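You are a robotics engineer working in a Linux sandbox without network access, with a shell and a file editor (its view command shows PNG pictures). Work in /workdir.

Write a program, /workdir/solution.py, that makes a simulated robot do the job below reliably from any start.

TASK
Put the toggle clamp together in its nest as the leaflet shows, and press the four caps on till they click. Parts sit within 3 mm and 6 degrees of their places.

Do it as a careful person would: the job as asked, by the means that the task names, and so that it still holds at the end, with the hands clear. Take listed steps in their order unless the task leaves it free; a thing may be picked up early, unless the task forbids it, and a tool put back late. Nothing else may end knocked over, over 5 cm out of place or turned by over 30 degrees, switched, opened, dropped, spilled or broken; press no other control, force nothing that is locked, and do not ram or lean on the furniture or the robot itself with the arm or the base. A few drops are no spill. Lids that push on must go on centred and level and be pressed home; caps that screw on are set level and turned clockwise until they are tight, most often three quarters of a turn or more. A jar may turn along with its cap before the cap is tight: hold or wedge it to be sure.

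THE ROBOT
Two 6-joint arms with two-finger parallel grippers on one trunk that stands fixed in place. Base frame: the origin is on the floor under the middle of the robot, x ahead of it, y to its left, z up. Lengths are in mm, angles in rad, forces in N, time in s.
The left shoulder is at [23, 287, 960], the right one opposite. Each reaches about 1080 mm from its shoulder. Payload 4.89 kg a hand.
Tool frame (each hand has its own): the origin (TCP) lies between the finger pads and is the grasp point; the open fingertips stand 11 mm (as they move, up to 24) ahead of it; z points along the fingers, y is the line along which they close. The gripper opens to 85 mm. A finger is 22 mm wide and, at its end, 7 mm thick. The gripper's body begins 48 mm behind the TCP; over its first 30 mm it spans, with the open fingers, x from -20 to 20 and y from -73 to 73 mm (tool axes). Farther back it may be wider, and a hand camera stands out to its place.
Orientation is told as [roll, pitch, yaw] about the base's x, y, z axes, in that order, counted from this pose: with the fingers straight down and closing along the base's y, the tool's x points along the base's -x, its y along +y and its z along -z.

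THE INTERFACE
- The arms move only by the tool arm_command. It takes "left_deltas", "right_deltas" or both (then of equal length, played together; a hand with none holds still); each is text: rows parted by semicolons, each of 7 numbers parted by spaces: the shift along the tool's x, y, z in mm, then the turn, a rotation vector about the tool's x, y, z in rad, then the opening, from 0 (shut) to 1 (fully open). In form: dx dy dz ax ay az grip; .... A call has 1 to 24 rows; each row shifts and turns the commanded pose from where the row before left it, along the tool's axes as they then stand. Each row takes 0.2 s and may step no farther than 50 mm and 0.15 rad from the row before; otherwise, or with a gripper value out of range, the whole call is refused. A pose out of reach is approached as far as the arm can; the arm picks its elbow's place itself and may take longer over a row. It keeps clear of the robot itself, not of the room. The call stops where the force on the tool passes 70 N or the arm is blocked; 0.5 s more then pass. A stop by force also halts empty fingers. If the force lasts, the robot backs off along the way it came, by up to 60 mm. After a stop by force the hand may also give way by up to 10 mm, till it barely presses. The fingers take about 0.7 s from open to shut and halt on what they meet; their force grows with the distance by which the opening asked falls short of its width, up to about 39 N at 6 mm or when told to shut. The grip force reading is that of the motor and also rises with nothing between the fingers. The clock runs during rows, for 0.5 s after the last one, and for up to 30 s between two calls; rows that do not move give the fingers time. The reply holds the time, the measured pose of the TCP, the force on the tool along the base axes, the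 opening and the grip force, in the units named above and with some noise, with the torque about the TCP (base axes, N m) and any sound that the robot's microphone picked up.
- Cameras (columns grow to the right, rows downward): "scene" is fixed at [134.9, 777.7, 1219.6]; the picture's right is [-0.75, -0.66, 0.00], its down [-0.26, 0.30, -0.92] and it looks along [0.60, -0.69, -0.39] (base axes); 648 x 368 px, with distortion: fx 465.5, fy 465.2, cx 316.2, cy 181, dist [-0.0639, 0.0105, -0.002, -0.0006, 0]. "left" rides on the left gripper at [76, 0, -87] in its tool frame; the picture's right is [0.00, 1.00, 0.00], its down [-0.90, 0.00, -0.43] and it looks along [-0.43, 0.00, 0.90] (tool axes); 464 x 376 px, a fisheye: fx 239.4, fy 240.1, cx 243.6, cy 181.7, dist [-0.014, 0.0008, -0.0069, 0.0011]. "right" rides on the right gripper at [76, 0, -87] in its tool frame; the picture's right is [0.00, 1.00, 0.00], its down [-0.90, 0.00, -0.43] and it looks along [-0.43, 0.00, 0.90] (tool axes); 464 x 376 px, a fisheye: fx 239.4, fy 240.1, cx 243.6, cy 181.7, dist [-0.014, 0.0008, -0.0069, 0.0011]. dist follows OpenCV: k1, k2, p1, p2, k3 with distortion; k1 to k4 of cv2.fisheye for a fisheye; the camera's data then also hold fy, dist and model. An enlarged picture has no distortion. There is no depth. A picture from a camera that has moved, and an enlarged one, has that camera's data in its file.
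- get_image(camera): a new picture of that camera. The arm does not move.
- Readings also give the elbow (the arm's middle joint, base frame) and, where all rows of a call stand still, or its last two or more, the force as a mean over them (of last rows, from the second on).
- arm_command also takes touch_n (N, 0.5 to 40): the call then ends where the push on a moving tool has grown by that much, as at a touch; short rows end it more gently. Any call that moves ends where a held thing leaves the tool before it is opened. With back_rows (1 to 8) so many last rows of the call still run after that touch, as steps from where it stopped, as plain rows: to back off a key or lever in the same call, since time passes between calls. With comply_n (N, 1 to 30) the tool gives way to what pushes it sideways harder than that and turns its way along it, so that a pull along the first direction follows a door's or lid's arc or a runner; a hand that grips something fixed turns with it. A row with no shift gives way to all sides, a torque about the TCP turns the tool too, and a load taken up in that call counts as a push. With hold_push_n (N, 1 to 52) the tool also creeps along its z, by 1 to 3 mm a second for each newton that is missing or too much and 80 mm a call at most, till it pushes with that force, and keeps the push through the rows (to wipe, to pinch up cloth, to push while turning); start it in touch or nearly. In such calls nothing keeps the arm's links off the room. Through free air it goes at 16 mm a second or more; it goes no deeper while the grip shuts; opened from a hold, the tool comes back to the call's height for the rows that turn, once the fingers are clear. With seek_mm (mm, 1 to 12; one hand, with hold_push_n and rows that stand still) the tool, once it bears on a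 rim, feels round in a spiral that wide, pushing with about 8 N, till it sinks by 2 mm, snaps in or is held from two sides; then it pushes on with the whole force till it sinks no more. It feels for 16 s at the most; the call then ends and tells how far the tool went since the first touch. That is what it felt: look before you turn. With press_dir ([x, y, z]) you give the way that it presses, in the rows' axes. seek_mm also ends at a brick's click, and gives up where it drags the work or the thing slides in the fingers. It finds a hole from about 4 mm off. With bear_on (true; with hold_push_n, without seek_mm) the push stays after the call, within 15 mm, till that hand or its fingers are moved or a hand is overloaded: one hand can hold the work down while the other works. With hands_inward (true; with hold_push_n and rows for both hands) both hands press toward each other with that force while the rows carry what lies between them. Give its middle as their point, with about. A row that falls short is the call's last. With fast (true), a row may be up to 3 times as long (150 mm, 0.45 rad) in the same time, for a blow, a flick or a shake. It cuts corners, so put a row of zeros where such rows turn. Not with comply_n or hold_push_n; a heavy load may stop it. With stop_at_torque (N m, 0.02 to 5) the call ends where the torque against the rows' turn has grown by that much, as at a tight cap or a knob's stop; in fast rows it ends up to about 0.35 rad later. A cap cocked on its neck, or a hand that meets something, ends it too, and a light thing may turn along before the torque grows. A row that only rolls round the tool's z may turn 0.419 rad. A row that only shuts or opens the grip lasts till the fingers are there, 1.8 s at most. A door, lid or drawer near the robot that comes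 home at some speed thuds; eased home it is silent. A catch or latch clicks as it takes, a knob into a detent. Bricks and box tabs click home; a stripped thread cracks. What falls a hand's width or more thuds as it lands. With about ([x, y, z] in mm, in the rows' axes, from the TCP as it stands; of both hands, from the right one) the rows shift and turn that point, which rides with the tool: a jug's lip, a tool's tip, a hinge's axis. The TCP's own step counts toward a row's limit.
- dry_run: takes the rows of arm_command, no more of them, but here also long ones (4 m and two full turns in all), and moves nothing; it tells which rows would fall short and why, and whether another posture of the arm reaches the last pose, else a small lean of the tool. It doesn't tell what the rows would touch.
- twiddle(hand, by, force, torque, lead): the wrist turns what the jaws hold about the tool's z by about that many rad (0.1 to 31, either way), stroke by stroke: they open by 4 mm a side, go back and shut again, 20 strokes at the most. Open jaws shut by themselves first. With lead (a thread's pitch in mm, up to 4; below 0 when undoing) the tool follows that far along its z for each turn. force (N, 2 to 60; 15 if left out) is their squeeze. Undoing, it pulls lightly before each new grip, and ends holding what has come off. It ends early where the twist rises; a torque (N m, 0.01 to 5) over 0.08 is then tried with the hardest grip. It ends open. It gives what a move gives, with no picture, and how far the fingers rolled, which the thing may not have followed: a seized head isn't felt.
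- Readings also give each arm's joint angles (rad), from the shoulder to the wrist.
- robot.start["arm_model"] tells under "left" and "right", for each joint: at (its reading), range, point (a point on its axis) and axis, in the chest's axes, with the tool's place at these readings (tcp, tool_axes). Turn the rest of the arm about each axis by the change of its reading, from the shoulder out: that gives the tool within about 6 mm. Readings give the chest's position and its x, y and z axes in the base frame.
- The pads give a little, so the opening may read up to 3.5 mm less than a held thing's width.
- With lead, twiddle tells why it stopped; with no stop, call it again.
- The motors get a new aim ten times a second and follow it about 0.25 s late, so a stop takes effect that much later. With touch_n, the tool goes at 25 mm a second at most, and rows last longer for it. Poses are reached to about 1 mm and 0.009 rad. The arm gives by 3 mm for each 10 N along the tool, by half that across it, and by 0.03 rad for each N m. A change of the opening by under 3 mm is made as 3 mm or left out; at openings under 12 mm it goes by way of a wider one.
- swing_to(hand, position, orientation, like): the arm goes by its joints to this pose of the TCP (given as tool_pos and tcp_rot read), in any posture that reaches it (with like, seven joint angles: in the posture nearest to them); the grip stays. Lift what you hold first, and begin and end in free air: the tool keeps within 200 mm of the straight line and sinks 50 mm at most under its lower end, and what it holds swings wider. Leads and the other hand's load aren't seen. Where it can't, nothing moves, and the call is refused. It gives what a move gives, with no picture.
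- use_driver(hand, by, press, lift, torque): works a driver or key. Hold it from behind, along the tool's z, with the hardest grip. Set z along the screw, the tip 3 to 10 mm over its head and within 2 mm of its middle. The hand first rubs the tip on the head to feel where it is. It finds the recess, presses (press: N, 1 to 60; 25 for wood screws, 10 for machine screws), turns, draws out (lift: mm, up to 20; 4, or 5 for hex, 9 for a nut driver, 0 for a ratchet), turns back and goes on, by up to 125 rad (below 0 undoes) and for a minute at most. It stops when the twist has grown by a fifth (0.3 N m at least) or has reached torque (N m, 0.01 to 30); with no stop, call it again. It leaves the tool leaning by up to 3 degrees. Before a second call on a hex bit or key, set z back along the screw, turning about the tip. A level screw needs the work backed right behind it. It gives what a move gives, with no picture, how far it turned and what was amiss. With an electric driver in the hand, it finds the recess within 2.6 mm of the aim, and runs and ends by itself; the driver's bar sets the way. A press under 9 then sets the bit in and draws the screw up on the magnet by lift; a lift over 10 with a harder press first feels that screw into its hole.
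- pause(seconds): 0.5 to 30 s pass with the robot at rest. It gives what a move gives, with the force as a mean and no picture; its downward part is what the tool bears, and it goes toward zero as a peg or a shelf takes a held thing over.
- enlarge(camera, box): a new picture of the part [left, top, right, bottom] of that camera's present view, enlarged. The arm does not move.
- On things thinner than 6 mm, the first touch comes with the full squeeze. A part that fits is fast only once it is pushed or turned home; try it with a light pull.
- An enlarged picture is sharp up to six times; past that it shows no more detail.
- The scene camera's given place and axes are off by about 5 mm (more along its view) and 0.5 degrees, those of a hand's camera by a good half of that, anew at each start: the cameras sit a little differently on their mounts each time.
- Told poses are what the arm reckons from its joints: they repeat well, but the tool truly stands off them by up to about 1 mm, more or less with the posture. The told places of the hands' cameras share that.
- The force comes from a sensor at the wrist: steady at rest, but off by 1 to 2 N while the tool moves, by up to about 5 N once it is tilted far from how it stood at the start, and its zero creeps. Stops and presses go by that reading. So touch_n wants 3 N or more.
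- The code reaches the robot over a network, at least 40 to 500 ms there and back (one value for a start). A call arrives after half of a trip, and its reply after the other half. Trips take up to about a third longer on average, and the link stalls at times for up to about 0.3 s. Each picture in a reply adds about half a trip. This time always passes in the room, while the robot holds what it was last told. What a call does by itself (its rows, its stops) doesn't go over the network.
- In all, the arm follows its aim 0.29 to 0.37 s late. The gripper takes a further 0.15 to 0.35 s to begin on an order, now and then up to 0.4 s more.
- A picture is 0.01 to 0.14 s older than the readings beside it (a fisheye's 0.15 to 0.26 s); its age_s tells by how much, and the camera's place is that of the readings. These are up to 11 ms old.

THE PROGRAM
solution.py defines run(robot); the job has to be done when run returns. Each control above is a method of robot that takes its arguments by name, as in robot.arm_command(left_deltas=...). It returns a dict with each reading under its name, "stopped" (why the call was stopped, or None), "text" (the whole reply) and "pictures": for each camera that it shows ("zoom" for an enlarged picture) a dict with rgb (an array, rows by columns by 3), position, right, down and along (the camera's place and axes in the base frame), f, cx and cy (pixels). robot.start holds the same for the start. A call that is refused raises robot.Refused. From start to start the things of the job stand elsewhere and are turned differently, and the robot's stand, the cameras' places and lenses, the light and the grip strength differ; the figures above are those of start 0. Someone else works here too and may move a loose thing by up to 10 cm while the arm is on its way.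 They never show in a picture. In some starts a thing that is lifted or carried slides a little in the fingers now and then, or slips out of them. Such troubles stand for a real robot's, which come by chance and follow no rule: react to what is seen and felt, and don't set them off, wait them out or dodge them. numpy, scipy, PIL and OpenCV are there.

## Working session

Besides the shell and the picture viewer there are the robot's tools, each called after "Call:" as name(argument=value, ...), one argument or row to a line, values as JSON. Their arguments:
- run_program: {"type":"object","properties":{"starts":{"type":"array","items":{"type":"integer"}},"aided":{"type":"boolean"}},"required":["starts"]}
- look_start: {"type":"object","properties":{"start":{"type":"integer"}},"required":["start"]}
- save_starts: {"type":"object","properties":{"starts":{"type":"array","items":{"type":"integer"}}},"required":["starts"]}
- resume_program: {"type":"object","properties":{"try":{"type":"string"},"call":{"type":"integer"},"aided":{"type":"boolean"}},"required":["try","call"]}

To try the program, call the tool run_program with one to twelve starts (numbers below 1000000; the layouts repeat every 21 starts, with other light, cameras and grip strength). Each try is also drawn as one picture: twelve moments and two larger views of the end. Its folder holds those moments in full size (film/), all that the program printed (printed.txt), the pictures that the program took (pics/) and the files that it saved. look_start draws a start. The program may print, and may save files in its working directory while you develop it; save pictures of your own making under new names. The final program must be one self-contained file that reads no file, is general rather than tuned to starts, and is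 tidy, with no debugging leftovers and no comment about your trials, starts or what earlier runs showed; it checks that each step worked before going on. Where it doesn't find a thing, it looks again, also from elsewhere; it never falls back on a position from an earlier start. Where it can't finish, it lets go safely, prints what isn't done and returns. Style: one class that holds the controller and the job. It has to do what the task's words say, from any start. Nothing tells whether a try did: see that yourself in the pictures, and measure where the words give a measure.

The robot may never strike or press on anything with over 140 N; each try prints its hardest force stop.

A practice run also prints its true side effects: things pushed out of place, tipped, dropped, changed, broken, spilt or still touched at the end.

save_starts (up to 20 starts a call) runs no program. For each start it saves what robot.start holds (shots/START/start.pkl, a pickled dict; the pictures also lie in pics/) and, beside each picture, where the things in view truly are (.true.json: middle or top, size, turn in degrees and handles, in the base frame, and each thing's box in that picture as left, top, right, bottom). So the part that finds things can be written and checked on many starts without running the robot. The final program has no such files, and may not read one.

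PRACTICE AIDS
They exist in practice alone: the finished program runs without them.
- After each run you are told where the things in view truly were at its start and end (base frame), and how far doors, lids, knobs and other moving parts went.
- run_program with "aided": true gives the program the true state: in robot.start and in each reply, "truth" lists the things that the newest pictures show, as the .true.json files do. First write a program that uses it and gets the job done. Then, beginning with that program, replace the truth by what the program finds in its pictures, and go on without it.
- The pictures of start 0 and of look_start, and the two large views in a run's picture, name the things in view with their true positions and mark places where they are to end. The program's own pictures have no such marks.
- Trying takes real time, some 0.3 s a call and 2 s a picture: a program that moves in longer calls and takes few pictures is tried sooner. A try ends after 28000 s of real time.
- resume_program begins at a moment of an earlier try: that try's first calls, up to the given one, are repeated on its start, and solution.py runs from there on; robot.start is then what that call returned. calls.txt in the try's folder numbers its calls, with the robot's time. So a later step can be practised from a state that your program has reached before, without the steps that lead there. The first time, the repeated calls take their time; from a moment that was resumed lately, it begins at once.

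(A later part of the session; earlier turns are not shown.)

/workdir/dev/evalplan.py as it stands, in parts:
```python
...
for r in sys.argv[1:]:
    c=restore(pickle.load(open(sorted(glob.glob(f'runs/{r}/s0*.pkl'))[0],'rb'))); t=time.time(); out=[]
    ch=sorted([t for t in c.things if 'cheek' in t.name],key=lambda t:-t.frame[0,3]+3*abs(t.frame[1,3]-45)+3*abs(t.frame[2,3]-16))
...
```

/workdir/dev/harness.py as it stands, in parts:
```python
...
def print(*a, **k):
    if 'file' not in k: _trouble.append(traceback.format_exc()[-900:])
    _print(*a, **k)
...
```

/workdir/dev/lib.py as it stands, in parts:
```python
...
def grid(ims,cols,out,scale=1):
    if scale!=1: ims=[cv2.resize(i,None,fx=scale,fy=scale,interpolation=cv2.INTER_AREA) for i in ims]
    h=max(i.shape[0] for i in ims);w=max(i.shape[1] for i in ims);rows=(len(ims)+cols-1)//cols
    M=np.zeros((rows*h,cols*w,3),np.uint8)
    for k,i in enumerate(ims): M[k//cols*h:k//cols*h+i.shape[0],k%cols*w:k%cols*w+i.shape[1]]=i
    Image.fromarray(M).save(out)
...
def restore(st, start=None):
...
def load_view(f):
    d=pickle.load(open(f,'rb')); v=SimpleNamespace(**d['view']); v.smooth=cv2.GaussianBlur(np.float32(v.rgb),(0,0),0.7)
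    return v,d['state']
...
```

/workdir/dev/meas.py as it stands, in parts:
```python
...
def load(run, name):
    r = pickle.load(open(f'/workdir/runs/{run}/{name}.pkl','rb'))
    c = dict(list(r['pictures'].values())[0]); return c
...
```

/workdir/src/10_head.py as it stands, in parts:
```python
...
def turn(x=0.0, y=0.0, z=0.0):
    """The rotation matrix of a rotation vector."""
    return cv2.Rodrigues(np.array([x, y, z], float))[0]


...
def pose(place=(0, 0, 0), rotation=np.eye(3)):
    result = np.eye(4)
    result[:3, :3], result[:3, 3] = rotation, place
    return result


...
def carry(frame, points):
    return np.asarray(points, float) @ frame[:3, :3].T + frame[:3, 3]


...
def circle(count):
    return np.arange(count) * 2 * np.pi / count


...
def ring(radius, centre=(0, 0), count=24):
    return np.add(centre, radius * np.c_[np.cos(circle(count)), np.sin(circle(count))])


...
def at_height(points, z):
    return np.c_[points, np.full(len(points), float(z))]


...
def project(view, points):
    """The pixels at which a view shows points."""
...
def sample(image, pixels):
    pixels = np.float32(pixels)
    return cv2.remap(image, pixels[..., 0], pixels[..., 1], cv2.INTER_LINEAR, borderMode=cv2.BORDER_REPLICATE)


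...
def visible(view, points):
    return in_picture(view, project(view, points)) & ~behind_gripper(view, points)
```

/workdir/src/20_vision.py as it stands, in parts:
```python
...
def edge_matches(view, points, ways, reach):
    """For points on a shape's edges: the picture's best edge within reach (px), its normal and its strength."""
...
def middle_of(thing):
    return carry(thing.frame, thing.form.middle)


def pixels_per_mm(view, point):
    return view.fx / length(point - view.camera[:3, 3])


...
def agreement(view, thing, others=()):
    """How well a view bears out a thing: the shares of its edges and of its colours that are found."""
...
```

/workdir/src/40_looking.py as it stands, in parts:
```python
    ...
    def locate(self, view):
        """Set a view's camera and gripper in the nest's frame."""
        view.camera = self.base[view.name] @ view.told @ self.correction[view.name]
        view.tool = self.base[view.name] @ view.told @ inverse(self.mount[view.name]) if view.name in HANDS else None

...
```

```bash
cd /workdir; grep -nE "STEP|FAILED|UNCLEAR|NOT SEATED|NO CLICK|LOST|LOOK FOR|passed|blocked|left the|TROUBLE|CRASH" runs/014_start104/log.txt | cut -c1-150 | head -50
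```

```text
6:[59 93] LOOK FOR {'lower cheek': 1, 'upper cheek': -1}
11:[90 153] STEP pin [ 0.  0. 13.]
19:[108 155] STEP pin [-1. 33. 13.]
27:[126 158] STEP pin [ 0. 68. 13.]
37:[145 160] STEP pin [50. 66. 13.]
45:[163 162] STEP lower cheek [ 0.  0. 20.]
51:[177 175]    REPLY {} | stopped in row 12 (left hand): the held thing left the tool; the commanded pose is now the measured one
52:[177 175] LOST lower cheek [ 13.  -2. 112.] 0.0
151:[407 353] TROUBLE ['Traceback (most recent call last):\n  File "solution.py", line 1681, in attempt\n    task()\n    ~~~~^^\n  File "solution.py",
154:[429 380] STEP lower cheek [ 0.  0. 20.]
164:[456 397] STEP link [-1. 33. 20.]
173:[472 399] INSERT FAILED [-0.6 -2.3  4.5] [3.6, 1.9, 1.5]
187:[503 401] STEP bush [ 0.  0. 24.]
195:[521 403] STEP bush [50. 66. 24.]
203:[539 412] STEP handle [ 0.  0. 24.]
212:[556 414] INSERT FAILED [ 2.6  2.  10.8] [0.9, 3.8, 4.4]
217:[564 414] INSERT FAILED [-1.4 -0.7  8.7] [-0.7, 3.1, 6.2]
228:[599 418] NOT SEATED handle [-4.  -2.2  1.5] [ 9.3 -3.7 -4.2] 0.92
243:[637 460] NOT SEATED handle [-0.6  0.3  2.7] [ 5.8 -3.8 -1.6] 0.78
252:[661 484] NOT SEATED handle [1.4 4.3 3. ] [ 2.6 -4.8 -0.1] 0.97
263:[683 506] INSERT FAILED [0.7 0.9 5.3] [0.7, 2.1, 4.1]
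268:[691 506] INSERT FAILED [ 1.5 -3.2  5.6] [0.2, 1.6, 4.7]
281:[726 527] NOT SEATED handle [2.2 0.3 1.6] [10.6 -4.3  0.2] 0.9
290:[751 568] NOT SEATED handle [ 0.1 -1.9 -4.7] [-8.3 -6.8  2.7] 0.31
300:[781 624] NOT SEATED handle [ 1.4 -0.4  1.7] [ 8.7 -3.5  0.5] 0.82
310:[809 652] NOT SEATED handle [ 2.2 -0.9  1.6] [ 9.6 -3.5 -0.2] 0.89
320:[830 672] STEP arm [ 0. 68. 24.]
329:[854 691] NOT SEATED arm [-0.8  0.   3.4] [-5.6  4.1  0.3] 0.98
337:[878 711] NOT SEATED arm [-1.1  0.6  2.9] [-5.5  4.   0.5] 0.96
349:[904 785] PINPOINT FAILED [-0.5 -1.2  0.3] [10.3 -2.6  2.5] 0.58 z 20.7
350:[904 785] REACH FAILED [ 1.8  5.5 11.4]
351:[905 785] PICK FAILED 28.3
354:[910 818] PINPOINT FAILED [ 1.6 -0.2  7. ] [-5.4  9.3  0.6] 0.95 z 44.3
355:[910 818] REACH FAILED [-4.1 -2.2  4.7]
356:[911 818] PICK FAILED 28.3
365:[927 852] INSERT FAILED [ 1.6 -1.2  3.6] [2.0, 1.4, -0.4]
370:[935 852] INSERT FAILED [ 3.2 -1.5  4.1] [2.7, 1.6, -0.6]
382:[963 884] STEP link [-1. 33. 36.]
391:[986 911] NOT SEATED link [-0.2  0.4  3.3] [ 5.8  1.7 -0.4] 0.97
401:[1011 939] NOT SEATED link [-1.8 -2.5  0.8] [-0.  -0.7 -0.5] 0.88
416:[1045 1026] STEP upper cheek [ 0.  0. 36.]
417:[1045 1026] LOOK FOR {'pin': 4, 'cap': 3, 'lower cheek': 1, 'upper cheek': -1}
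434:[1092 1115] STEP cap [ 0.  0. 40.]
441:[1110 1161] NO CLICK [-0.2  0.7 -2.8]
443:[1114 1161] STEP cap [-1. 33. 40.]
456:[1146 1249] NO CLICK [ 0.3  1.3 -3.5]
458:[1152 1250] STEP cap [ 0. 68. 40.]
465:[1170 1292] NO CLICK [-0.9  1.7 -5.8]
467:[1174 1292] STEP cap [50. 66. 40.]
477:[1199 1343] NOT SEATED cap [ 0.1 -1.   7.2] [5.2 2.4 0. ] 0.97
```

```bash
cd /workdir; W=200 dev/lg 014_start104 160 250; sed -n 151,166p runs/014_start104/log.txt | cut -c1-200
```

```text
163 seated pin [0.5 0.4 0.5] [0.1 0. 0.] 1.0
163 STEP lower cheek [0. 0. 20.]
168 STOCK - [('lower cheek', -405, 120, 7)] + [('lower cheek', -407, 119, 12)]
168 MOVE lower cheek left final cost 2.2 fall 0 from [-407. 119. 12.] tilts [10, 10]
172 pinpoint [0. -0.2 -0.5] [-1.2 0. 0.1] 0.79 z 16.4
174 reached [-0.6 0.8 -0.4]
176 picked 33.9
177 REPLY {} | stopped in row 12 (left hand): the held thing left the tool; the commanded pose is now the measured one
177 LOST lower cheek [13. -2. 112.] 0.0
181 STOCK - [] + [('lower cheek', -88, 34, 1)]
186 STOCK - [] + [('pin', 4, -11, 18), ('bush', -237, 57, -1)]
186 MOVE lower cheek left cost 3.0 fall 0 from [-87. 32. 2.] tilts [16, 18]
190 pinpoint [0. -0.2 0.6] [-1.7 -1.8 0.] 0.88 z 12.8
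192 REPLY {'touch_n': 3} | stopped in row 18 (left hand): TOUCH; the commanded pose now lies on the row's line, as far along as the tool got
192 reached [0.8 1.3 -3.3]
194 picked 33.9
197 REPLY {'touch_n': 4.0} | stopped in row 21 (left hand): TOUCH; the commanded pose now lies on the row's line, as far along as the tool got
199 set down lower cheek [113. -122. -6.] off [-0.1 -0.8 -0.4]
203 MOVE lower cheek left cost 1.4 fall 0 from [114. -123. -6.] tilts [8, 9]
206 pinpoint [0.2 -0.1 0.2] [-0.9 -1.1 0.2] 0.85 z 4.3
208 REPLY {'touch_n': 3} | stopped in row 20 (left hand): TOUCH; the commanded pose now lies on the row's line, as far along as the tool got
208 reached [-1. 0.6 -3.2]
210 picked 33.9
213 REPLY {'touch_n': 4.0} | stopped in row 19 (left hand): TOUCH; the commanded pose now lies on the row's line, as far along as the tool got
215 set down lower cheek [112. -121. -6.] off [-1.1 0.1 0.]
219 MOVE lower cheek left cost 1.4 fall 0 from [113. -122. -6.] tilts [8, 9]
222 pinpoint [0.1 0.1 0.1] [-0.2 -0.4 0.1] 0.81 z 4.1
224 REPLY {'touch_n': 3} | stopped in row 19 (left hand): TOUCH; the commanded pose now lies on the row's line, as far along as the tool got
224 reached [-0.4 0.9 -2.9]
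226 picked 33.9
229 REPLY {'touch_n': 4.0} | stopped in row 20 (left hand): TOUCH; the commanded pose now lies on the row's line, as far along as the tool got
231 set down lower cheek [112. -122. -6.] off [-0.9 -0.9 -0.]
235 MOVE lower cheek left cost 1.4 fall 0 from [113. -122. -5.] tilts [8, 9]
238 pinpoint [0.1 -0. -0.2] [-0.3 -1.1 0.1] 0.85 z 4.3
240 REPLY {'touch_n': 3} | stopped in row 18 (left hand): TOUCH; the commanded pose now lies on the row's line, as far along as the tool got
240 reached [-0.1 0.8 -3.]
242 picked 33.9
245 REPLY {'touch_n': 4.0} | stopped in row 19 (left hand): TOUCH; the commanded pose now lies on the row's line, as far along as the tool got
247 set down lower cheek [113. -121. -6.] off [-0. -0. -0.5]
[407 353] TROUBLE ['Traceback (most recent call last):\n  File "solution.py", line 1681, in attempt\n    task()\n    ~~~~^^\n  File "solution.py", line 1650, in assemble\n    self.fit_part(name, self.
[429 380] STOCK - [('pin', 4, -11, 18), ('bush', -237, 57, -1)] + []
[429 380] surveyed [('board', 369, 58, 1), ('arm', -115, -108, -3), ('handle', 269, -83, 1), ('link', 388, 113, 11), ('cap', 164, 114, 0), ('cap', 463, 4, 6), ('bush', 262, 304, -2), ('rest', -347, 10
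[429 380] STEP lower cheek [ 0.  0. 20.]
[432 384] STOCK - [('upper cheek', -287, 97, 25)] + [('lower cheek', -287, 99, 9)]
[439 393] MOVE lower cheek right final cost 1.7 fall 0 from [ 112. -122.   -5.] tilts [18, 15]
[442 396] pinpoint [ 0.1 -0.2 -0. ] [-1.  -0.7  0.1] 0.84 z 4.7
[444 396] reached [-0.7 -0.2 -0.3]
[446 396] picked 33.9
[449 396] in hand [-0.4  0.6 -0.1] [-0.1  0.2 -0.2] 0.87
[451 396]    REPLY {'touch_n': 5} | stopped in row 23 (right hand): the force on the tool changed by as much as was asked; the commanded pose now lies on the row's line, as far along as the tool got
[452 396] inserted [-0.2 -0.2  0.3] [0.4, 0.4, 0.3]
[456 397] seated lower cheek [ 0.2  1.  -1.2] [-0.5  0.1 -0.1] 0.89
[456 397] STEP link [-1. 33. 20.]
[458 398] MOVE link right final cost 0.9 fall 0 from [388. 113.  12.] tilts [1, 0]
[461 398] pinpoint [0.1 0.  0.7] [-0.7 -0.1  0.1] 0.99 z 10.3
```

```bash
cd /workdir; W=200 dev/lg 014_start102 255 410; ls runs/014_start102/v03*.pkl | tr '\n' ' ' | sed 's/runs.014_start102.//g'; ls runs/014_start104/v0[12]*.pkl | tr '\n' ' ' | sed 's/runs.014_start104.//g'
```

```text
255 seated arm [-1.1 0.3 -0.3] [0.1 0.1 -0.] 0.99
255 STEP link [-1. 33. 36.]
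257 MOVE link right final cost 1.4 fall 0 from [437. 118. 12.] tilts [5, 5]
260 PINPOINT FAILED [0. -0. 0.9] [0.1 -0.1 0.] 0.7 z 10.5
260 REACH FAILED [-0.6 0.7 9.2]
261 PICK FAILED 25.3
263 MOVE link right final cost 2.0 fall 0 from [439. 118. 12.] tilts [45, 45]
266 pinpoint [-0. 0. -0.2] [-0.2 0.9 0.1] 0.98 z 10.2
268 reached [-0.1 0.8 -4.]
270 REPLY {} | stopped in row 8 (right hand): the held thing left the tool; the commanded pose is now the measured one
270 LOST link [437. 110. 109.] 0.0
270 PICK FAILED 0.0
272 STOCK - [] + [('link', 429, 160, 1)]
274 STOCK - [] + [('bush', 453, 103, 14)]
274 MOVE link right final cost 1.8 fall 0 from [429. 159. 1.] tilts [4, 5]
277 pinpoint [-0.1 0. -0.9] [-6.1 5.8 -0.1] 0.87 z -4.5
279 REPLY {'touch_n': 3} | stopped in row 17 (right hand): TOUCH; the commanded pose now lies on the row's line, as far along as the tool got
279 reached [-1.3 0.1 -1.9]
282 PICK FAILED 24.9
284 STOCK - [('link', 429, 159, 0)] + [('link', 424, 170, -6)]
284 MOVE link right final cost 5.1 fall 0 from [424. 170. -6.] tilts [5, 5]
287 pinpoint [-0. -0. 0.5] [0.2 0.4 0.1] 0.98 z -7.6
289 REPLY {'touch_n': 3} | stopped in row 19 (right hand): TOUCH; the commanded pose now lies on the row's line, as far along as the tool got
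289 reached [1. 0.9 -1.7]
291 picked 18.7
294 in hand [0.7 -0.6 0.6] [-0.2 0.1 -0.1] 0.98
297 inserted [0.5 -0.5 0.7] [-0.2, 0.1, -0.3]
301 seated link [-0.1 0.1 -0.5] [-0.3 0. 0.3] 1.0
301 STEP upper cheek [0. 0. 36.]
307 MOVE upper cheek left final cost 0.9 fall 0 from [-295. 79. 25.] tilts [1, 0]
311 pinpoint [0. -0.4 -0.1] [0.8 -0.3 0.1] 0.87 z 15.5
313 reached [0.9 -0.3 -0.3]
315 picked 4.0
318 in hand [0.2 -0.1 0.2] [0.7 -0.5 0.2] 0.96
321 inserted [0.2 1.4 -0.2] [-0.5, 0.0, -0.2]
325 seated upper cheek [1. -0.1 1.9] [8. 9.1 0.3] 0.84
325 STEP cap [0. 0. 40.]
327 MOVE cap left final cost 1.1 fall 0 from [-0. -92. -1.] tilts [0, 0]
330 pinpoint [-0.1 0. 0.1] [0. 0. -0.] 1.0 z -7.9
332 reached [-0.6 0.2 0.]
334 picked 15.6
337 in hand [0.1 0.1 0.1] [-0. -0. 0.] 1.0
339 inserted [0.1 0.2 1.6] [-0.4, 0.5, 3.9]
340 REPLY {'hold_push_n': 32} | heard: snap
341 clicked [0.5 1.6 -5.2]
345 seated cap [0.2 0.7 0.7] [0.1 0. 0.] 1.0
345 STEP cap [-1. 33. 40.]
348 MOVE cap right final cost 1.1 fall 0 from [190. 17. -1.] tilts [0, 0]
351 PINPOINT FAILED [0.1 -0. 0.2] [0. -0. -0.] 0.5 z -7.7
351 REACH FAILED [-0.3 -0.4 9.9]
352 PICK FAILED 22.0
354 STOCK - [('cap', 190, 17, -1)] + []
356 STOCK - [] + [('cap', 215, -75, -2), ('cap', 11, 44, 16)]
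358 MOVE cap right final cost 1.1 fall 0 from [172. -143. -1.] tilts [0, 0]
361 pinpoint [-0.4 -0.1 0.] [0. 0. -0.] 0.99 z -8.0
363 reached [-0.1 0.4 -0.]
365 picked 15.6
368 in hand [-0.2 0.7 -0.1] [0. -0. -0.] 0.91
370 REPLY {'touch_n': 5} | stopped in row 11 (right hand): TOUCH; the commanded pose now lies on the row's line, as far along as the tool got
370 inserted [-0.3 0.1 1.7] [-1.5, -0.5, 0.9]
371 REPLY {'hold_push_n': 32} | heard: snap
372 clicked [-0.4 1. -4.5]
376 seated cap [0.3 0.6 0.5] [-0. -0. 0.] 0.97
376 STEP cap [0. 68. 40.]
380 MOVE cap left final cost 1.1 fall 0 from [214. -74. -1.] tilts [0, 0]
383 pinpoint [0.2 0.5 1.] [0. -0. -0.] 0.99 z -7.0
385 reached [0.5 -0.2 1.]
387 picked 15.6
390 in hand [0.1 0.6 0.1] [0. -0. -0.] 0.96
392 REPLY {'touch_n': 5} | stopped in row 6 (left hand): TOUCH; the commanded pose now lies on the row's line, as far along as the tool got
393 REPLY {'hold_push_n': 10, 'seek_mm': 3} | the left tool went since the first touch: [-2.3, -0.8, -0.2]
393 INSERT FAILED [1.4 -1.5 10.2] [2.3, 0.0, 6.0]
397 in hand [-0.3 -0.3 -0.2] [-0. -0.1 0.] 0.99
399 REPLY {'touch_n': 5} | stopped in row 6 (left hand): TOUCH; the commanded pose now lies on the row's line, as far along as the tool got
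400 REPLY {'hold_push_n': 10, 'seek_mm': 3} | the left tool went since the first touch: [2.1, -0.8, 0.2]
400 INSERT FAILED [1. 2.1 10.4] [-1.9, 2.4, 7.4]
405 REPLY {'touch_n': 4.0} | stopped in row 19 (left hand): TOUCH; the commanded pose now lies on the row's line, as far along as the tool got
407 set down cap [214. -75. -1.] off [-0.1 -0.3 0.6]
409 MOVE cap left final cost 1.2 fall 0 from [214. -76. -1.] tilts [0, 0]
v0301.pkl v0305.pkl v0307.pkl v0311.pkl v0318.pkl v0325.pkl v0327.pkl v0330.pkl v0337.pkl v0345.pkl v0348.pkl v0351.pkl v0354.pkl v0356.pkl v0358.pkl v0361.pkl v0368.pkl v0376.pkl v0380.pkl v0383.pkl v0390.pkl v0397.pkl v0102.pkl v0108.pkl v0110.pkl v0113.pkl v0120.pkl v0126.pkl v0128.pkl v0131.pkl v0138.pkl v0145.pkl v0147.pkl v0150.pkl v0157.pkl v0163.pkl v0166.pkl v0168.pkl v0172.pkl v0181.pkl v0184.pkl v0186.pkl v0190.pkl v0201.pkl v0203.pkl v0206.pkl v0217.pkl v0219.pkl v0222.pkl v0233.pkl v0235.pkl v0238.pkl v0249.pkl v0251.pkl v0254.pkl v0265.pkl v0267.pkl v0270.pkl v0281.pkl v0283.pkl v0286.pkl v0297.pkl v0299.pkl 
```

```bash
cd /workdir; export OMP_NUM_THREADS=1 OPENBLAS_NUM_THREADS=1; cat dev/show.py; python dev/show.py 0.6 3 014_start102:354 014_start102:356 014_start102:376 014_start102:380 014_start102:383 014_start102:390
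```

```text
exec(open('/workdir/dev/lib.py').read())
# show.py RUN:call ... : pictures with the known things and the gripper's pads drawn on
ims=[]; S=float(sys.argv[1]); cols=int(sys.argv[2])
for a in sys.argv[3:]:
    r,n=a.split(':'); v,st=load_view(f'/workdir/runs/{r}/v{int(n):04d}.pkl'); c=restore(st)
    th=[t for t in c.things+([c.held] if c.held else []) if visible(v,carry(t.frame,t.form.sparse)).any()]
    im=overlay(v,th,S)
    for b in gripper_boxes(v.gap)[[0,4]]:
        for u in project(v,carry(v.tool,np.array([(x,y,b[1,2]) for x in np.linspace(-11,11,12) for y in b[:,1]]+[(11,y,z) for y in b[:,1] for z in np.linspace(*b[:,2],19)]))):
            cv2.circle(im,tuple(np.int32((u+.5)*S*16-8)),12,(255,0,0),-1,cv2.LINE_AA,4)
    ims.append(im)
grid(ims,cols,'/tmp/m.png')
```

View /tmp/m.png

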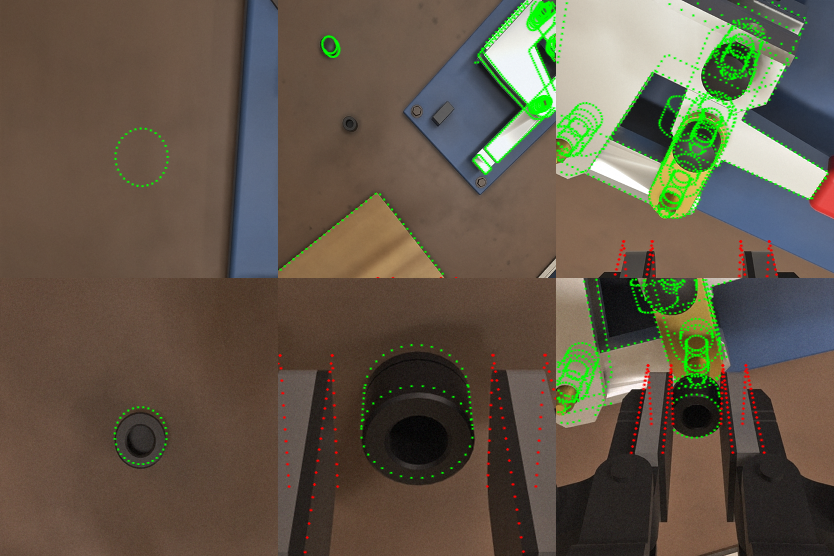

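```bash
cd /workdir; export OMP_NUM_THREADS=1 OPENBLAS_NUM_THREADS=1; ls shots | tr '\n' ' '; python - <<'EOF'
import json,glob
for s in sorted(int(d.split('/')[-1]) for d in glob.glob('shots/*')):
    seen={}
    for cam in ('scene','left','right'):
        for t in json.load(open(f'/workdir/shots/{s}/pics/000_{cam}.true.json'))['things']:
            if t['name']=='push cap': seen[tuple(t['centre'])]=t['tilt']
    print(s, [(tuple(int(x) for x in k),round(v)) for k,v in seen.items()])
EOF
python dev/show.py 0.7 3 014_start104:168 014_start104:172 014_start104:181 014_start104:184 014_start104:186 014_start104:190
```

```text
0 1 10 11 12 13 14 15 16 17 18 19 2 3 4 5 6 7 8 9 0 [((693, -327, 746), 0), ((607, -55, 746), 0), ((629, -250, 746), 0)]
1 [((964, -32, 746), 0), ((699, -30, 746), 0), ((1003, -245, 746), 0)]
2 [((659, -140, 746), 0), ((993, -283, 746), 0), ((701, -121, 746), 0)]
3 [((807, -76, 754), 0), ((656, -316, 746), 0), ((610, -444, 746), 0)]
4 [((962, -18, 746), 0), ((976, -449, 746), 0), ((713, -167, 746), 0)]
5 [((510, -436, 746), 0), ((475, -491, 746), 0), ((491, -667, 746), 0)]
6 [((671, -200, 746), 0), ((604, -124, 746), 0), ((884, -536, 746), 0), ((612, -237, 746), 0)]
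7 [((1001, -411, 746), 0), ((670, -36, 746), 0), ((947, -127, 746), 0)]
8 [((692, -4, 746), 0), ((936, -218, 746), 0), ((692, -245, 746), 0), ((840, -97, 754), 0)]
9 [((1078, -399, 746), 0), ((993, -57, 746), 0), ((842, -279, 754), 0)]
10 [((917, -55, 746), 0), ((620, -331, 746), 0), ((692, -176, 746), 0)]
11 [((646, -403, 746), 0), ((609, -133, 746), 0), ((824, -59, 754), 0), ((906, -190, 746), 0)]
12 [((881, -111, 754), 0), ((1008, -224, 746), 0), ((815, -486, 754), 0)]
13 [((971, -304, 754), 0), ((858, -297, 754), 0), ((894, -217, 746), 0)]
14 [((618, -56, 746), 0), ((917, -157, 746), 0), ((911, -550, 746), 0)]
15 [((624, 46, 746), 0), ((690, -57, 746), 0), ((795, -442, 746), 0), ((845, -172, 746), 0)]
16 [((821, 49, 754), 0), ((630, -483, 746), 0), ((808, -150, 754), 0)]
17 [((759, -659, 746), 0), ((468, -510, 746), 0), ((534, -458, 746), 0)]
18 [((644, -151, 746), 0), ((696, 20, 746), 0), ((917, -296, 754), 0)]
19 [((869, -468, 746), 0), ((826, -9, 754), 0), ((937, -87, 746), 0), ((735, -389, 746), 0)]
```

View /tmp/m.png

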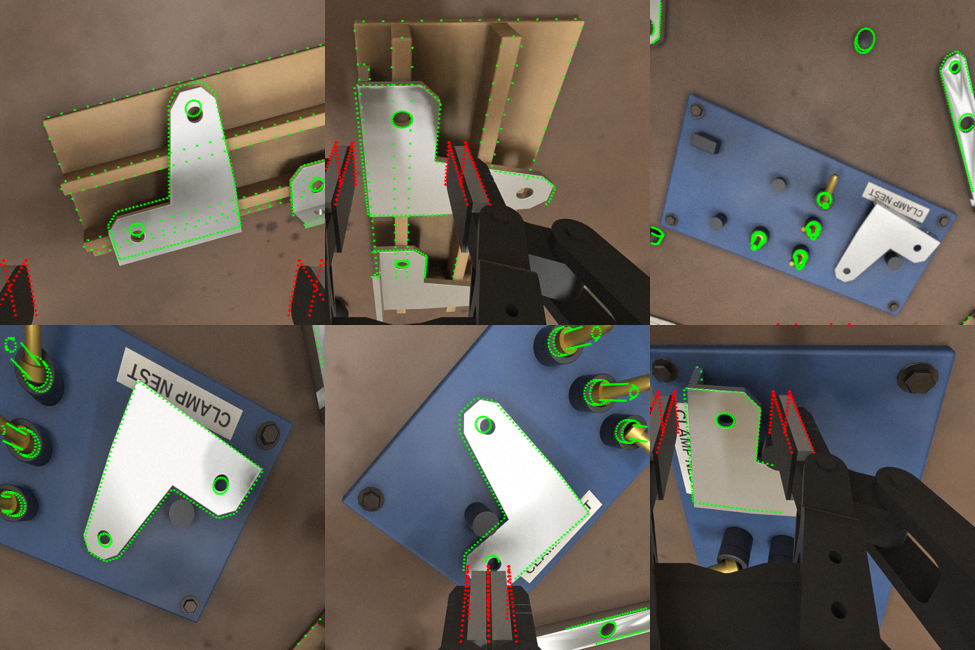

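```bash
cd /workdir; export OMP_NUM_THREADS=1 OPENBLAS_NUM_THREADS=1; ls runs/014_start104/v0[45]*.pkl | tr '\n' ' ' | sed 's/runs.014_start104.//g'; W=170 dev/lg 014_start104 458 600 | grep -v "REPLY {'touch"; cat > dev/raw.py <<'EOF'
exec(open('/workdir/dev/lib.py').read())
ims=[]; S=float(sys.argv[1]); cols=int(sys.argv[2])
for a in sys.argv[3:]:
    r,n=a.split(':'); v,st=load_view(f'/workdir/runs/{r}/v{int(n):04d}.pkl')
    im=cv2.resize(v.rgb,None,fx=S,fy=S,interpolation=cv2.INTER_AREA); cv2.putText(im,n,(3,14),0,.5,(255,255,0),1); ims.append(im)
grid(ims,cols,'/tmp/m.png')
EOF
```

```text
v0409.pkl v0411.pkl v0413.pkl v0415.pkl v0419.pkl v0421.pkl v0423.pkl v0425.pkl v0427.pkl v0429.pkl v0432.pkl v0435.pkl v0437.pkl v0439.pkl v0442.pkl v0449.pkl v0456.pkl v0458.pkl v0461.pkl v0468.pkl v0476.pkl v0484.pkl v0487.pkl v0495.pkl v0503.pkl v0505.pkl v0508.pkl v0515.pkl v0521.pkl v0523.pkl v0526.pkl v0533.pkl v0539.pkl v0541.pkl v0544.pkl v0552.pkl v0560.pkl v0575.pkl v0579.pkl v0587.pkl v0595.pkl v0597.pkl v0599.pkl 458 MOVE link right final cost 0.9 fall 0 from [388. 113. 12.] tilts [1, 0]
461 pinpoint [0.1 0. 0.7] [-0.7 -0.1 0.1] 0.99 z 10.3
463 reached [-0.4 0.4 -3.5]
465 picked 18.8
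468 in hand [-0.1 0.6 -0.1] [0.1 0.2 0.] 0.96
471 REPLY {'hold_push_n': 10, 'seek_mm': 3} | the right tool went since the first touch: [-1.4, 2.2, -23.2] / stopped in row 4 (right hand): it sank and bears again, or i
472 REPLY {'hold_push_n': 10, 'seek_mm': 3} | the right tool went since the first touch: [-1.4, -1.9, -0.3] / stopped in row 4 (right hand): it sank and bears again, or i
472 INSERT FAILED [-0.6 -2.3 4.5] [3.6, 1.9, 1.5]
476 in hand [-0.9 -0.2 1.2] [0.2 -9.5 0.] 0.94
482 set down link [388. 112. 13.] off [0.1 -0.8 1.5]
484 MOVE link right final cost 1.0 fall 0 from [389. 112. 13.] tilts [1, 0]
487 pinpoint [-0. -0. -0.9] [-0.2 -0.2 -0.1] 0.87 z 9.8
489 reached [0.4 0. -2.3]
491 picked 18.8
495 in hand [-0.5 -0.1 -0.3] [-0.3 1. -0.3] 0.98
498 REPLY {'hold_push_n': 10, 'seek_mm': 3} | the right tool went since the first touch: [-1.5, -1.6, -0.4] / stopped in row 4 (right hand): it sank and bears again, or i
499 inserted [1.2 -0.6 -0.4] [1.9, 2.7, -0.9]
503 seated link [0.5 0.2 -1.2] [0.1 0.1 0.8] 1.0
503 STEP bush [0. 0. 24.]
505 MOVE bush right final cost 1.1 fall 0 from [390. 50. 6.] tilts [0, 0]
508 pinpoint [-0.9 0.3 0.3] [0. 0. -0.] 0.9 z 12.2
510 reached [0.9 -0.2 -0.1]
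512 picked 14.0
515 in hand [-0.5 0.2 -0.3] [-0. 0. 0.] 0.99
517 inserted [-0.5 0.2 0.6] [0.2, 0.2, 2.6]
521 seated bush [-0.5 0.4 0.1] [-0.1 -0. -0.] 1.0
521 STEP bush [50. 66. 24.]
523 MOVE bush right final cost 3.3 fall 0 from [262. 303. -2.] tilts [45, 45]
526 pinpoint [0. 0.1 -0.3] [0. -0. -0.] 0.98 z 3.7
528 reached [0.5 0.6 0.5]
530 picked 13.7
533 in hand [-0.2 0.6 -0.1] [0.1 0. -0.1] 1.0
535 inserted [-0.1 0.2 -0.3] [-0.5, -0.8, 2.9]
539 seated bush [0.4 0.3 -0.1] [0.1 -0. 0.] 0.93
539 STEP handle [0. 0. 24.]
541 MOVE handle right final cost 1.5 fall 0 from [268. -83. 1.] tilts [1, 0]
544 pinpoint [0.1 -0.1 0.4] [-0.8 0.3 -0.1] 1.0 z -4.6
546 reached [-0.2 -0. -0.2]
548 picked 24.1
552 in hand [-0.3 -0.8 -0.2] [-0.1 -0. 0.2] 0.99
555 REPLY {'hold_push_n': 10, 'seek_mm': 3} | the right tool went since the first touch: [0.5, -2.4, -0.4]
556 REPLY {'hold_push_n': 10, 'seek_mm': 3} | the right tool went since the first touch: [1.7, -0.2, -0.8]
556 INSERT FAILED [2.6 2. 10.8] [0.9, 3.8, 4.4]
560 in hand [0.4 0.2 0.3] [-0.1 -0.9 0.5] 0.98
563 REPLY {'hold_push_n': 10, 'seek_mm': 3} | the right tool went since the first touch: [0.8, 0.9, -2.0]
564 REPLY {'hold_push_n': 10, 'seek_mm': 3} | the right tool went since the first touch: [-1.9, 0.6, -0.3]
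564 INSERT FAILED [-1.4 -0.7 8.7] [-0.7, 3.1, 6.2]
571 set down handle [268. -84. -1.] off [-0.2 -1.4 -1.6]
575 MOVE handle left final cost 1.7 fall 0 from [267. -84. -1.] tilts [6, 5]
579 pinpoint [0.2 -0. 1.2] [-1.1 -0.1 0.] 0.97 z -4.6
581 reached [-0.3 1. 0.1]
583 picked 24.1
587 in hand [0.7 0.3 0.6] [-0.8 1.9 -0.5] 0.96
590 REPLY {'hold_push_n': 10, 'seek_mm': 3} | the left tool went since the first touch: [-0.6, 3.5, -6.5] / stopped in row 4 (left hand): it sank and bears again, or is h
591 inserted [-3.9 1. 2.5] [-0.6, -0.4, -0.1]
599 NOT SEATED handle [-4. -2.2 1.5] [9.3 -3.7 -4.2] 0.92
```

```bash
cd /workdir; export OMP_NUM_THREADS=1 OPENBLAS_NUM_THREADS=1; python dev/raw.py 0.8 3 014_start104:181 014_start104:456 014_start104:503 014_start104:521 014_start104:539 014_start102:348
```

```text
(no output)
```

View /tmp/m.png

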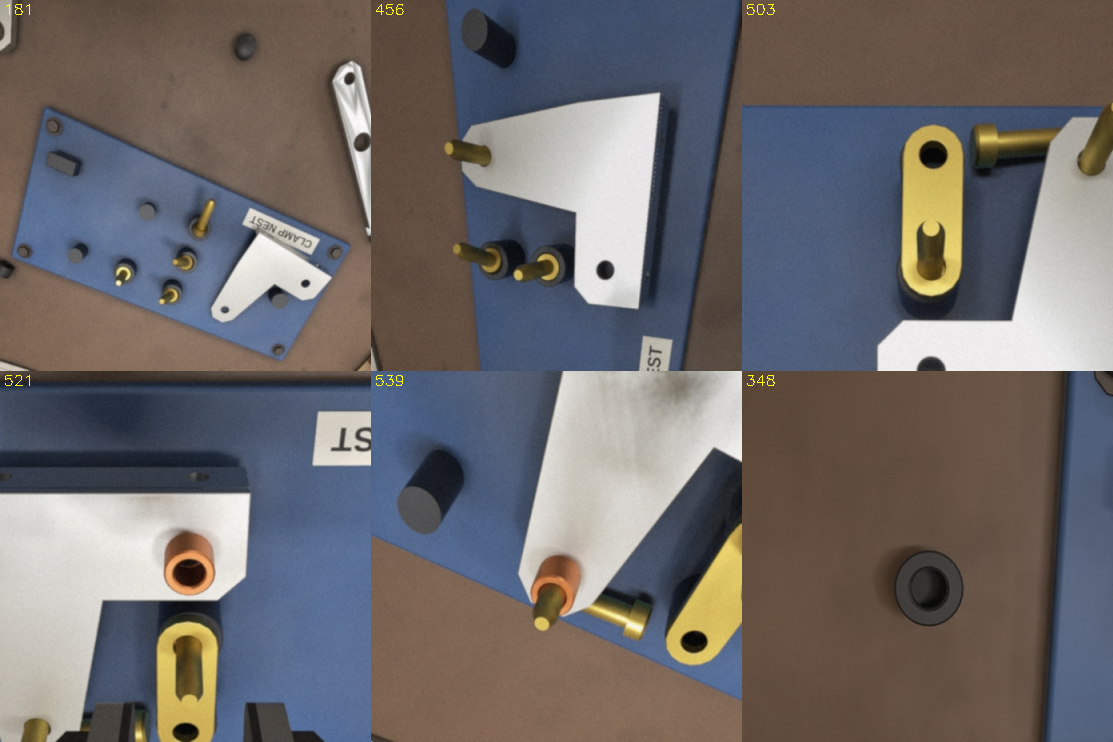

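```bash
cd /workdir; export OMP_NUM_THREADS=1 OPENBLAS_NUM_THREADS=1; python dev/show.py 1.1 3 014_start104:163 014_start104:449 014_start104:456 014_start104:468 014_start104:476 014_start104:495
```

```text
(no output)
```

View /tmp/m.png

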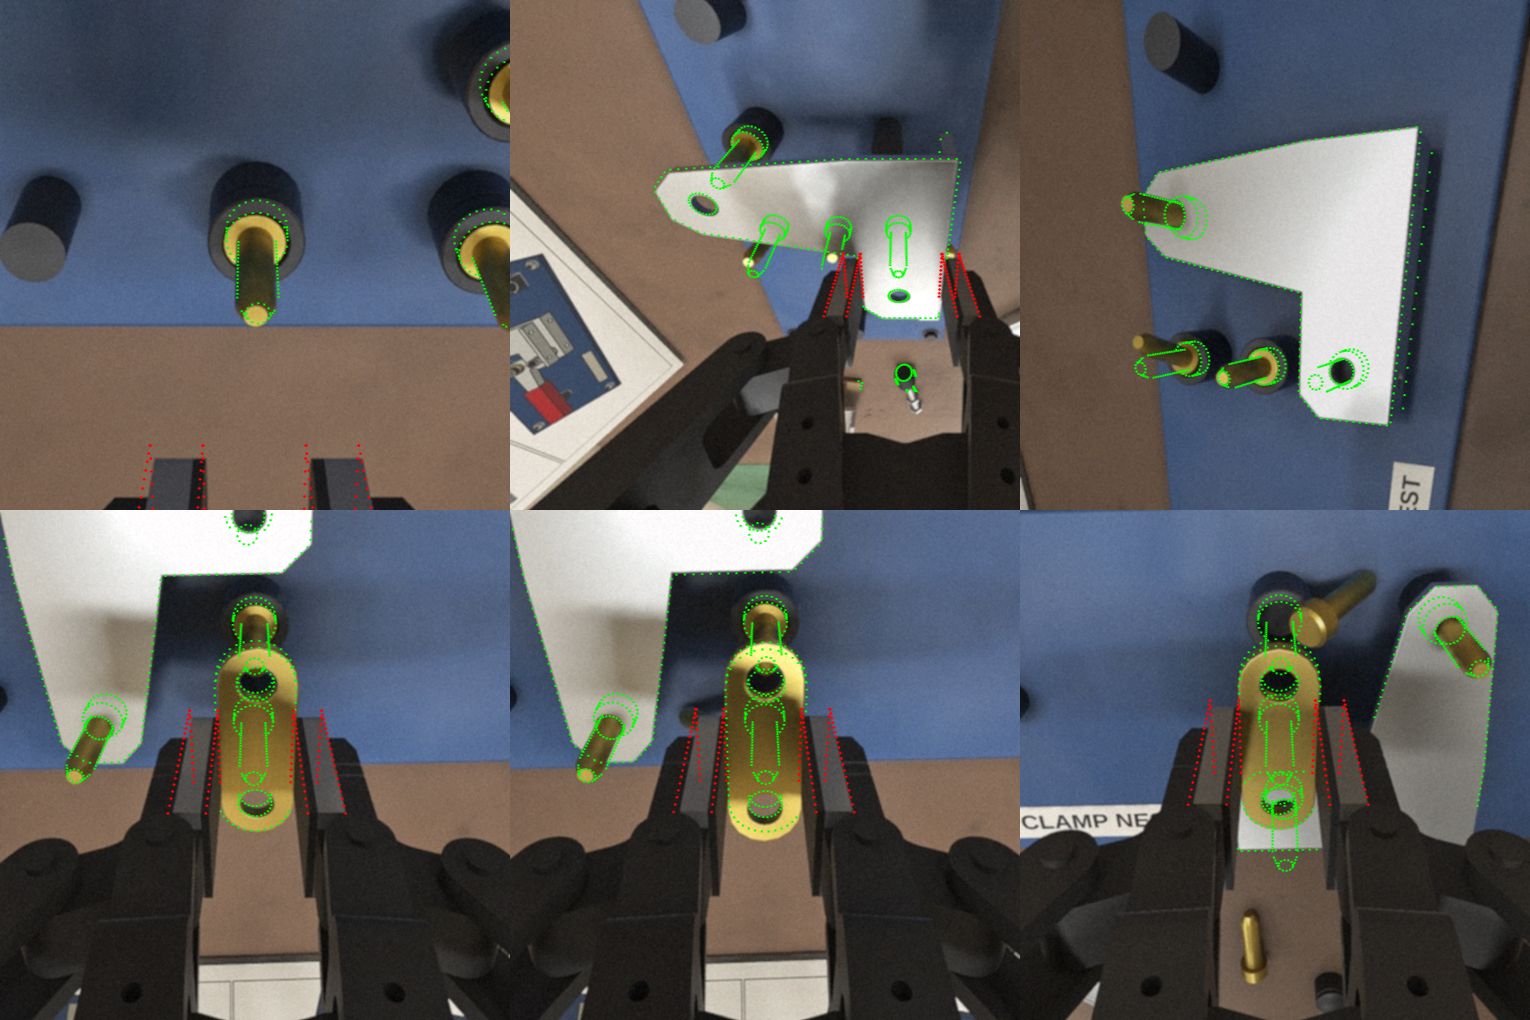

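```bash
cd /workdir; export OMP_NUM_THREADS=1 OPENBLAS_NUM_THREADS=1; rm -f runs/014_start104/v[1-3]*.pkl runs/014_start102/v1*.pkl; df -h . | tail -1; cat > /tmp/d3.py <<'EOF'
exec(open('/workdir/dev/lib.py').read())
ims=[];rows=[]
def feats(v,mid):
    top=mid+np.array([0,0,6.3])
    f=pose(top+np.array([0,0,0]),turn(x=np.pi))
    p=at_height(ring(4.5,top[:2],20),top[2]); w=at_height(np.c_[-np.sin(circle(20)),np.cos(circle(20))],0)
    reach=max(1.5,0.7*pixels_per_mm(v,mid))
    found,_,st=edge_matches(v,p,w,reach)
    e=np.mean(st*(length(found-project(v,p),axis=1)<=reach))
    b=lambda r:sample(v.smooth,project(v,at_height(ring(r,top[:2],24),top[2]))[None])[0].mean(1)
    return e, np.median((b(3.6)+10)/(b(5.6)+10))
for r in sorted(glob.glob('runs/01[34]_start*')):
    fs=sorted(glob.glob(r+'/v0[0-5]*.pkl'))
    s0=pickle.load(open(sorted(glob.glob(r+'/s0*.pkl'))[0],'rb')); c=restore(s0)
    for f in fs:
        n=int(f[-8:-4])
        if n<27: continue
        v,st=load_view(f)
        if n<=49:
            if n>46: continue
            caps=[t for t in c.things if t.name=='cap']; c.locate(v)
        else: caps=[t for t in restore(st).things if t.name=='cap' and not t.fitted]
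        for t in caps:
            m=middle_of(t)
            if abs(t.frame[2,2])<.9 or not visible(v,carry(t.frame,t.form.sparse)).all(): continue
            fit(t,[v],(2,2,.3,.002,.002,.2),(2,1.4,1,.7))
            if agreement(v,t)[0]<.8: continue
            m=middle_of(t); e,d=feats(v,m)
            rows.append((r[-3:],n,m.round(),round(pixels_per_mm(v,m),1),round(e,2),round(d,2)))
            u=project(v,m+(0,0,4)); h=11*pixels_per_mm(v,m)
            ims.append(cv2.warpAffine(v.rgb,np.float32([[32/h,0,32-u[0]*32/h],[0,32/h,32-u[1]*32/h]]),(64,64)))
o=np.argsort([-r[4] for r in rows])
for k in o[:45]: print(*rows[k])
print(len(rows), np.percentile([r[4] for r in rows],[10,50,75,90]), np.percentile([r[5] for r in rows],[1,5,10,50,90]))
grid([ims[k] for k in o[:96]],16,'/tmp/m.png')
EOF
python /tmp/d3.py
```

```text
/dev/vda        252G  7.2G   74G   9% /
102 438 [214. -74.  -0.] 4.7 1.0 0.69
102 42 [190.  15.  -1.] 1.2 1.0 0.56
102 383 [215. -73.  -1.] 11.1 1.0 0.55
102 348 [190.  17.  -1.] 4.8 1.0 0.35
102 380 [214. -74.  -1.] 4.8 1.0 0.69
102 409 [214. -76.  -1.] 4.8 1.0 0.7
102 467 [213. -73.  -1.] 4.8 1.0 0.67
102 496 [212. -73.  -1.] 4.8 1.0 0.71
102 525 [212. -73.  -0.] 4.7 1.0 0.7
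102 554 [212. -73.  -1.] 4.8 1.0 0.66
102 583 [212. -72.  -0.] 4.7 1.0 0.68
102 499 [213. -72.  -1.] 11.2 0.99 0.6
102 557 [212. -72.  -1.] 11.2 0.98 0.54
102 586 [212. -72.  -0.] 11.2 0.97 0.56
102 470 [213. -72.  -1.] 11.1 0.97 0.53
102 412 [214. -75.  -1.] 11.2 0.97 0.59
102 441 [213. -74.  -0.] 11.2 0.96 0.57
102 528 [212. -73.  -0.] 11.1 0.94 0.57
t91 240 [   6. -118.   -2.] 0.4 0.92 0.9
102 44 [190.  16.  -1.] 1.2 0.86 0.53
t76 315 [ 121. -150.   -1.] 0.6 0.77 0.89
t91 40 [ 98. 160.  -1.] 1.3 0.76 1.14
t79 283 [ 16. 139.  -2.] 0.7 0.75 0.92
t79 374 [ 135. -149.   -2.] 0.6 0.73 0.91
t76 43 [187.  56.  -1.] 1.2 0.71 1.15
104 46 [463.   5.   6.] 1.3 0.7 1.13
t79 320 [ 16. 139.  -2.] 1.4 0.67 1.21
102 330 [ -0. -92.  -1.] 11.2 0.67 1.01
t78 349 [ 77. -99.  -1.] 0.7 0.62 0.93
102 318 [ -0. -93.  -2.] 0.8 0.61 1.0
t75 374 [ 54. -82.  -2.] 0.8 0.61 0.93
t66 478 [315. 277.  -1.] 1.3 0.61 1.12
t82 42 [108. 148.  -2.] 1.2 0.6 1.22
t82 37 [29. 39.  7.] 1.2 0.6 1.21
t84 296 [ 271. -160.   -1.] 0.7 0.6 0.93
t89 284 [-11. 159.  -1.] 0.7 0.58 0.92
t85 42 [264. 216.  -1.] 1.2 0.56 1.13
t86 252 [193. 137.  -2.] 1.3 0.56 0.92
t73 44 [203. -46.  -1.] 1.3 0.56 1.14
104 78 [  21. -141.   -1.] 1.4 0.55 1.14
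t80 31 [315. -11.   7.] 1.2 0.55 1.15
t79 83 [120.  20.   6.] 11.3 0.54 1.13
t79 44 [120.  20.   6.] 1.2 0.54 1.17
t89 29 [194.  30.  -1.] 1.2 0.54 1.16
102 37 [ -1. -91.  -2.] 1.3 0.53 1.14
479 [0.08 0.23 0.34 0.51] [0.56 0.92 0.96 1.08 1.16]
```

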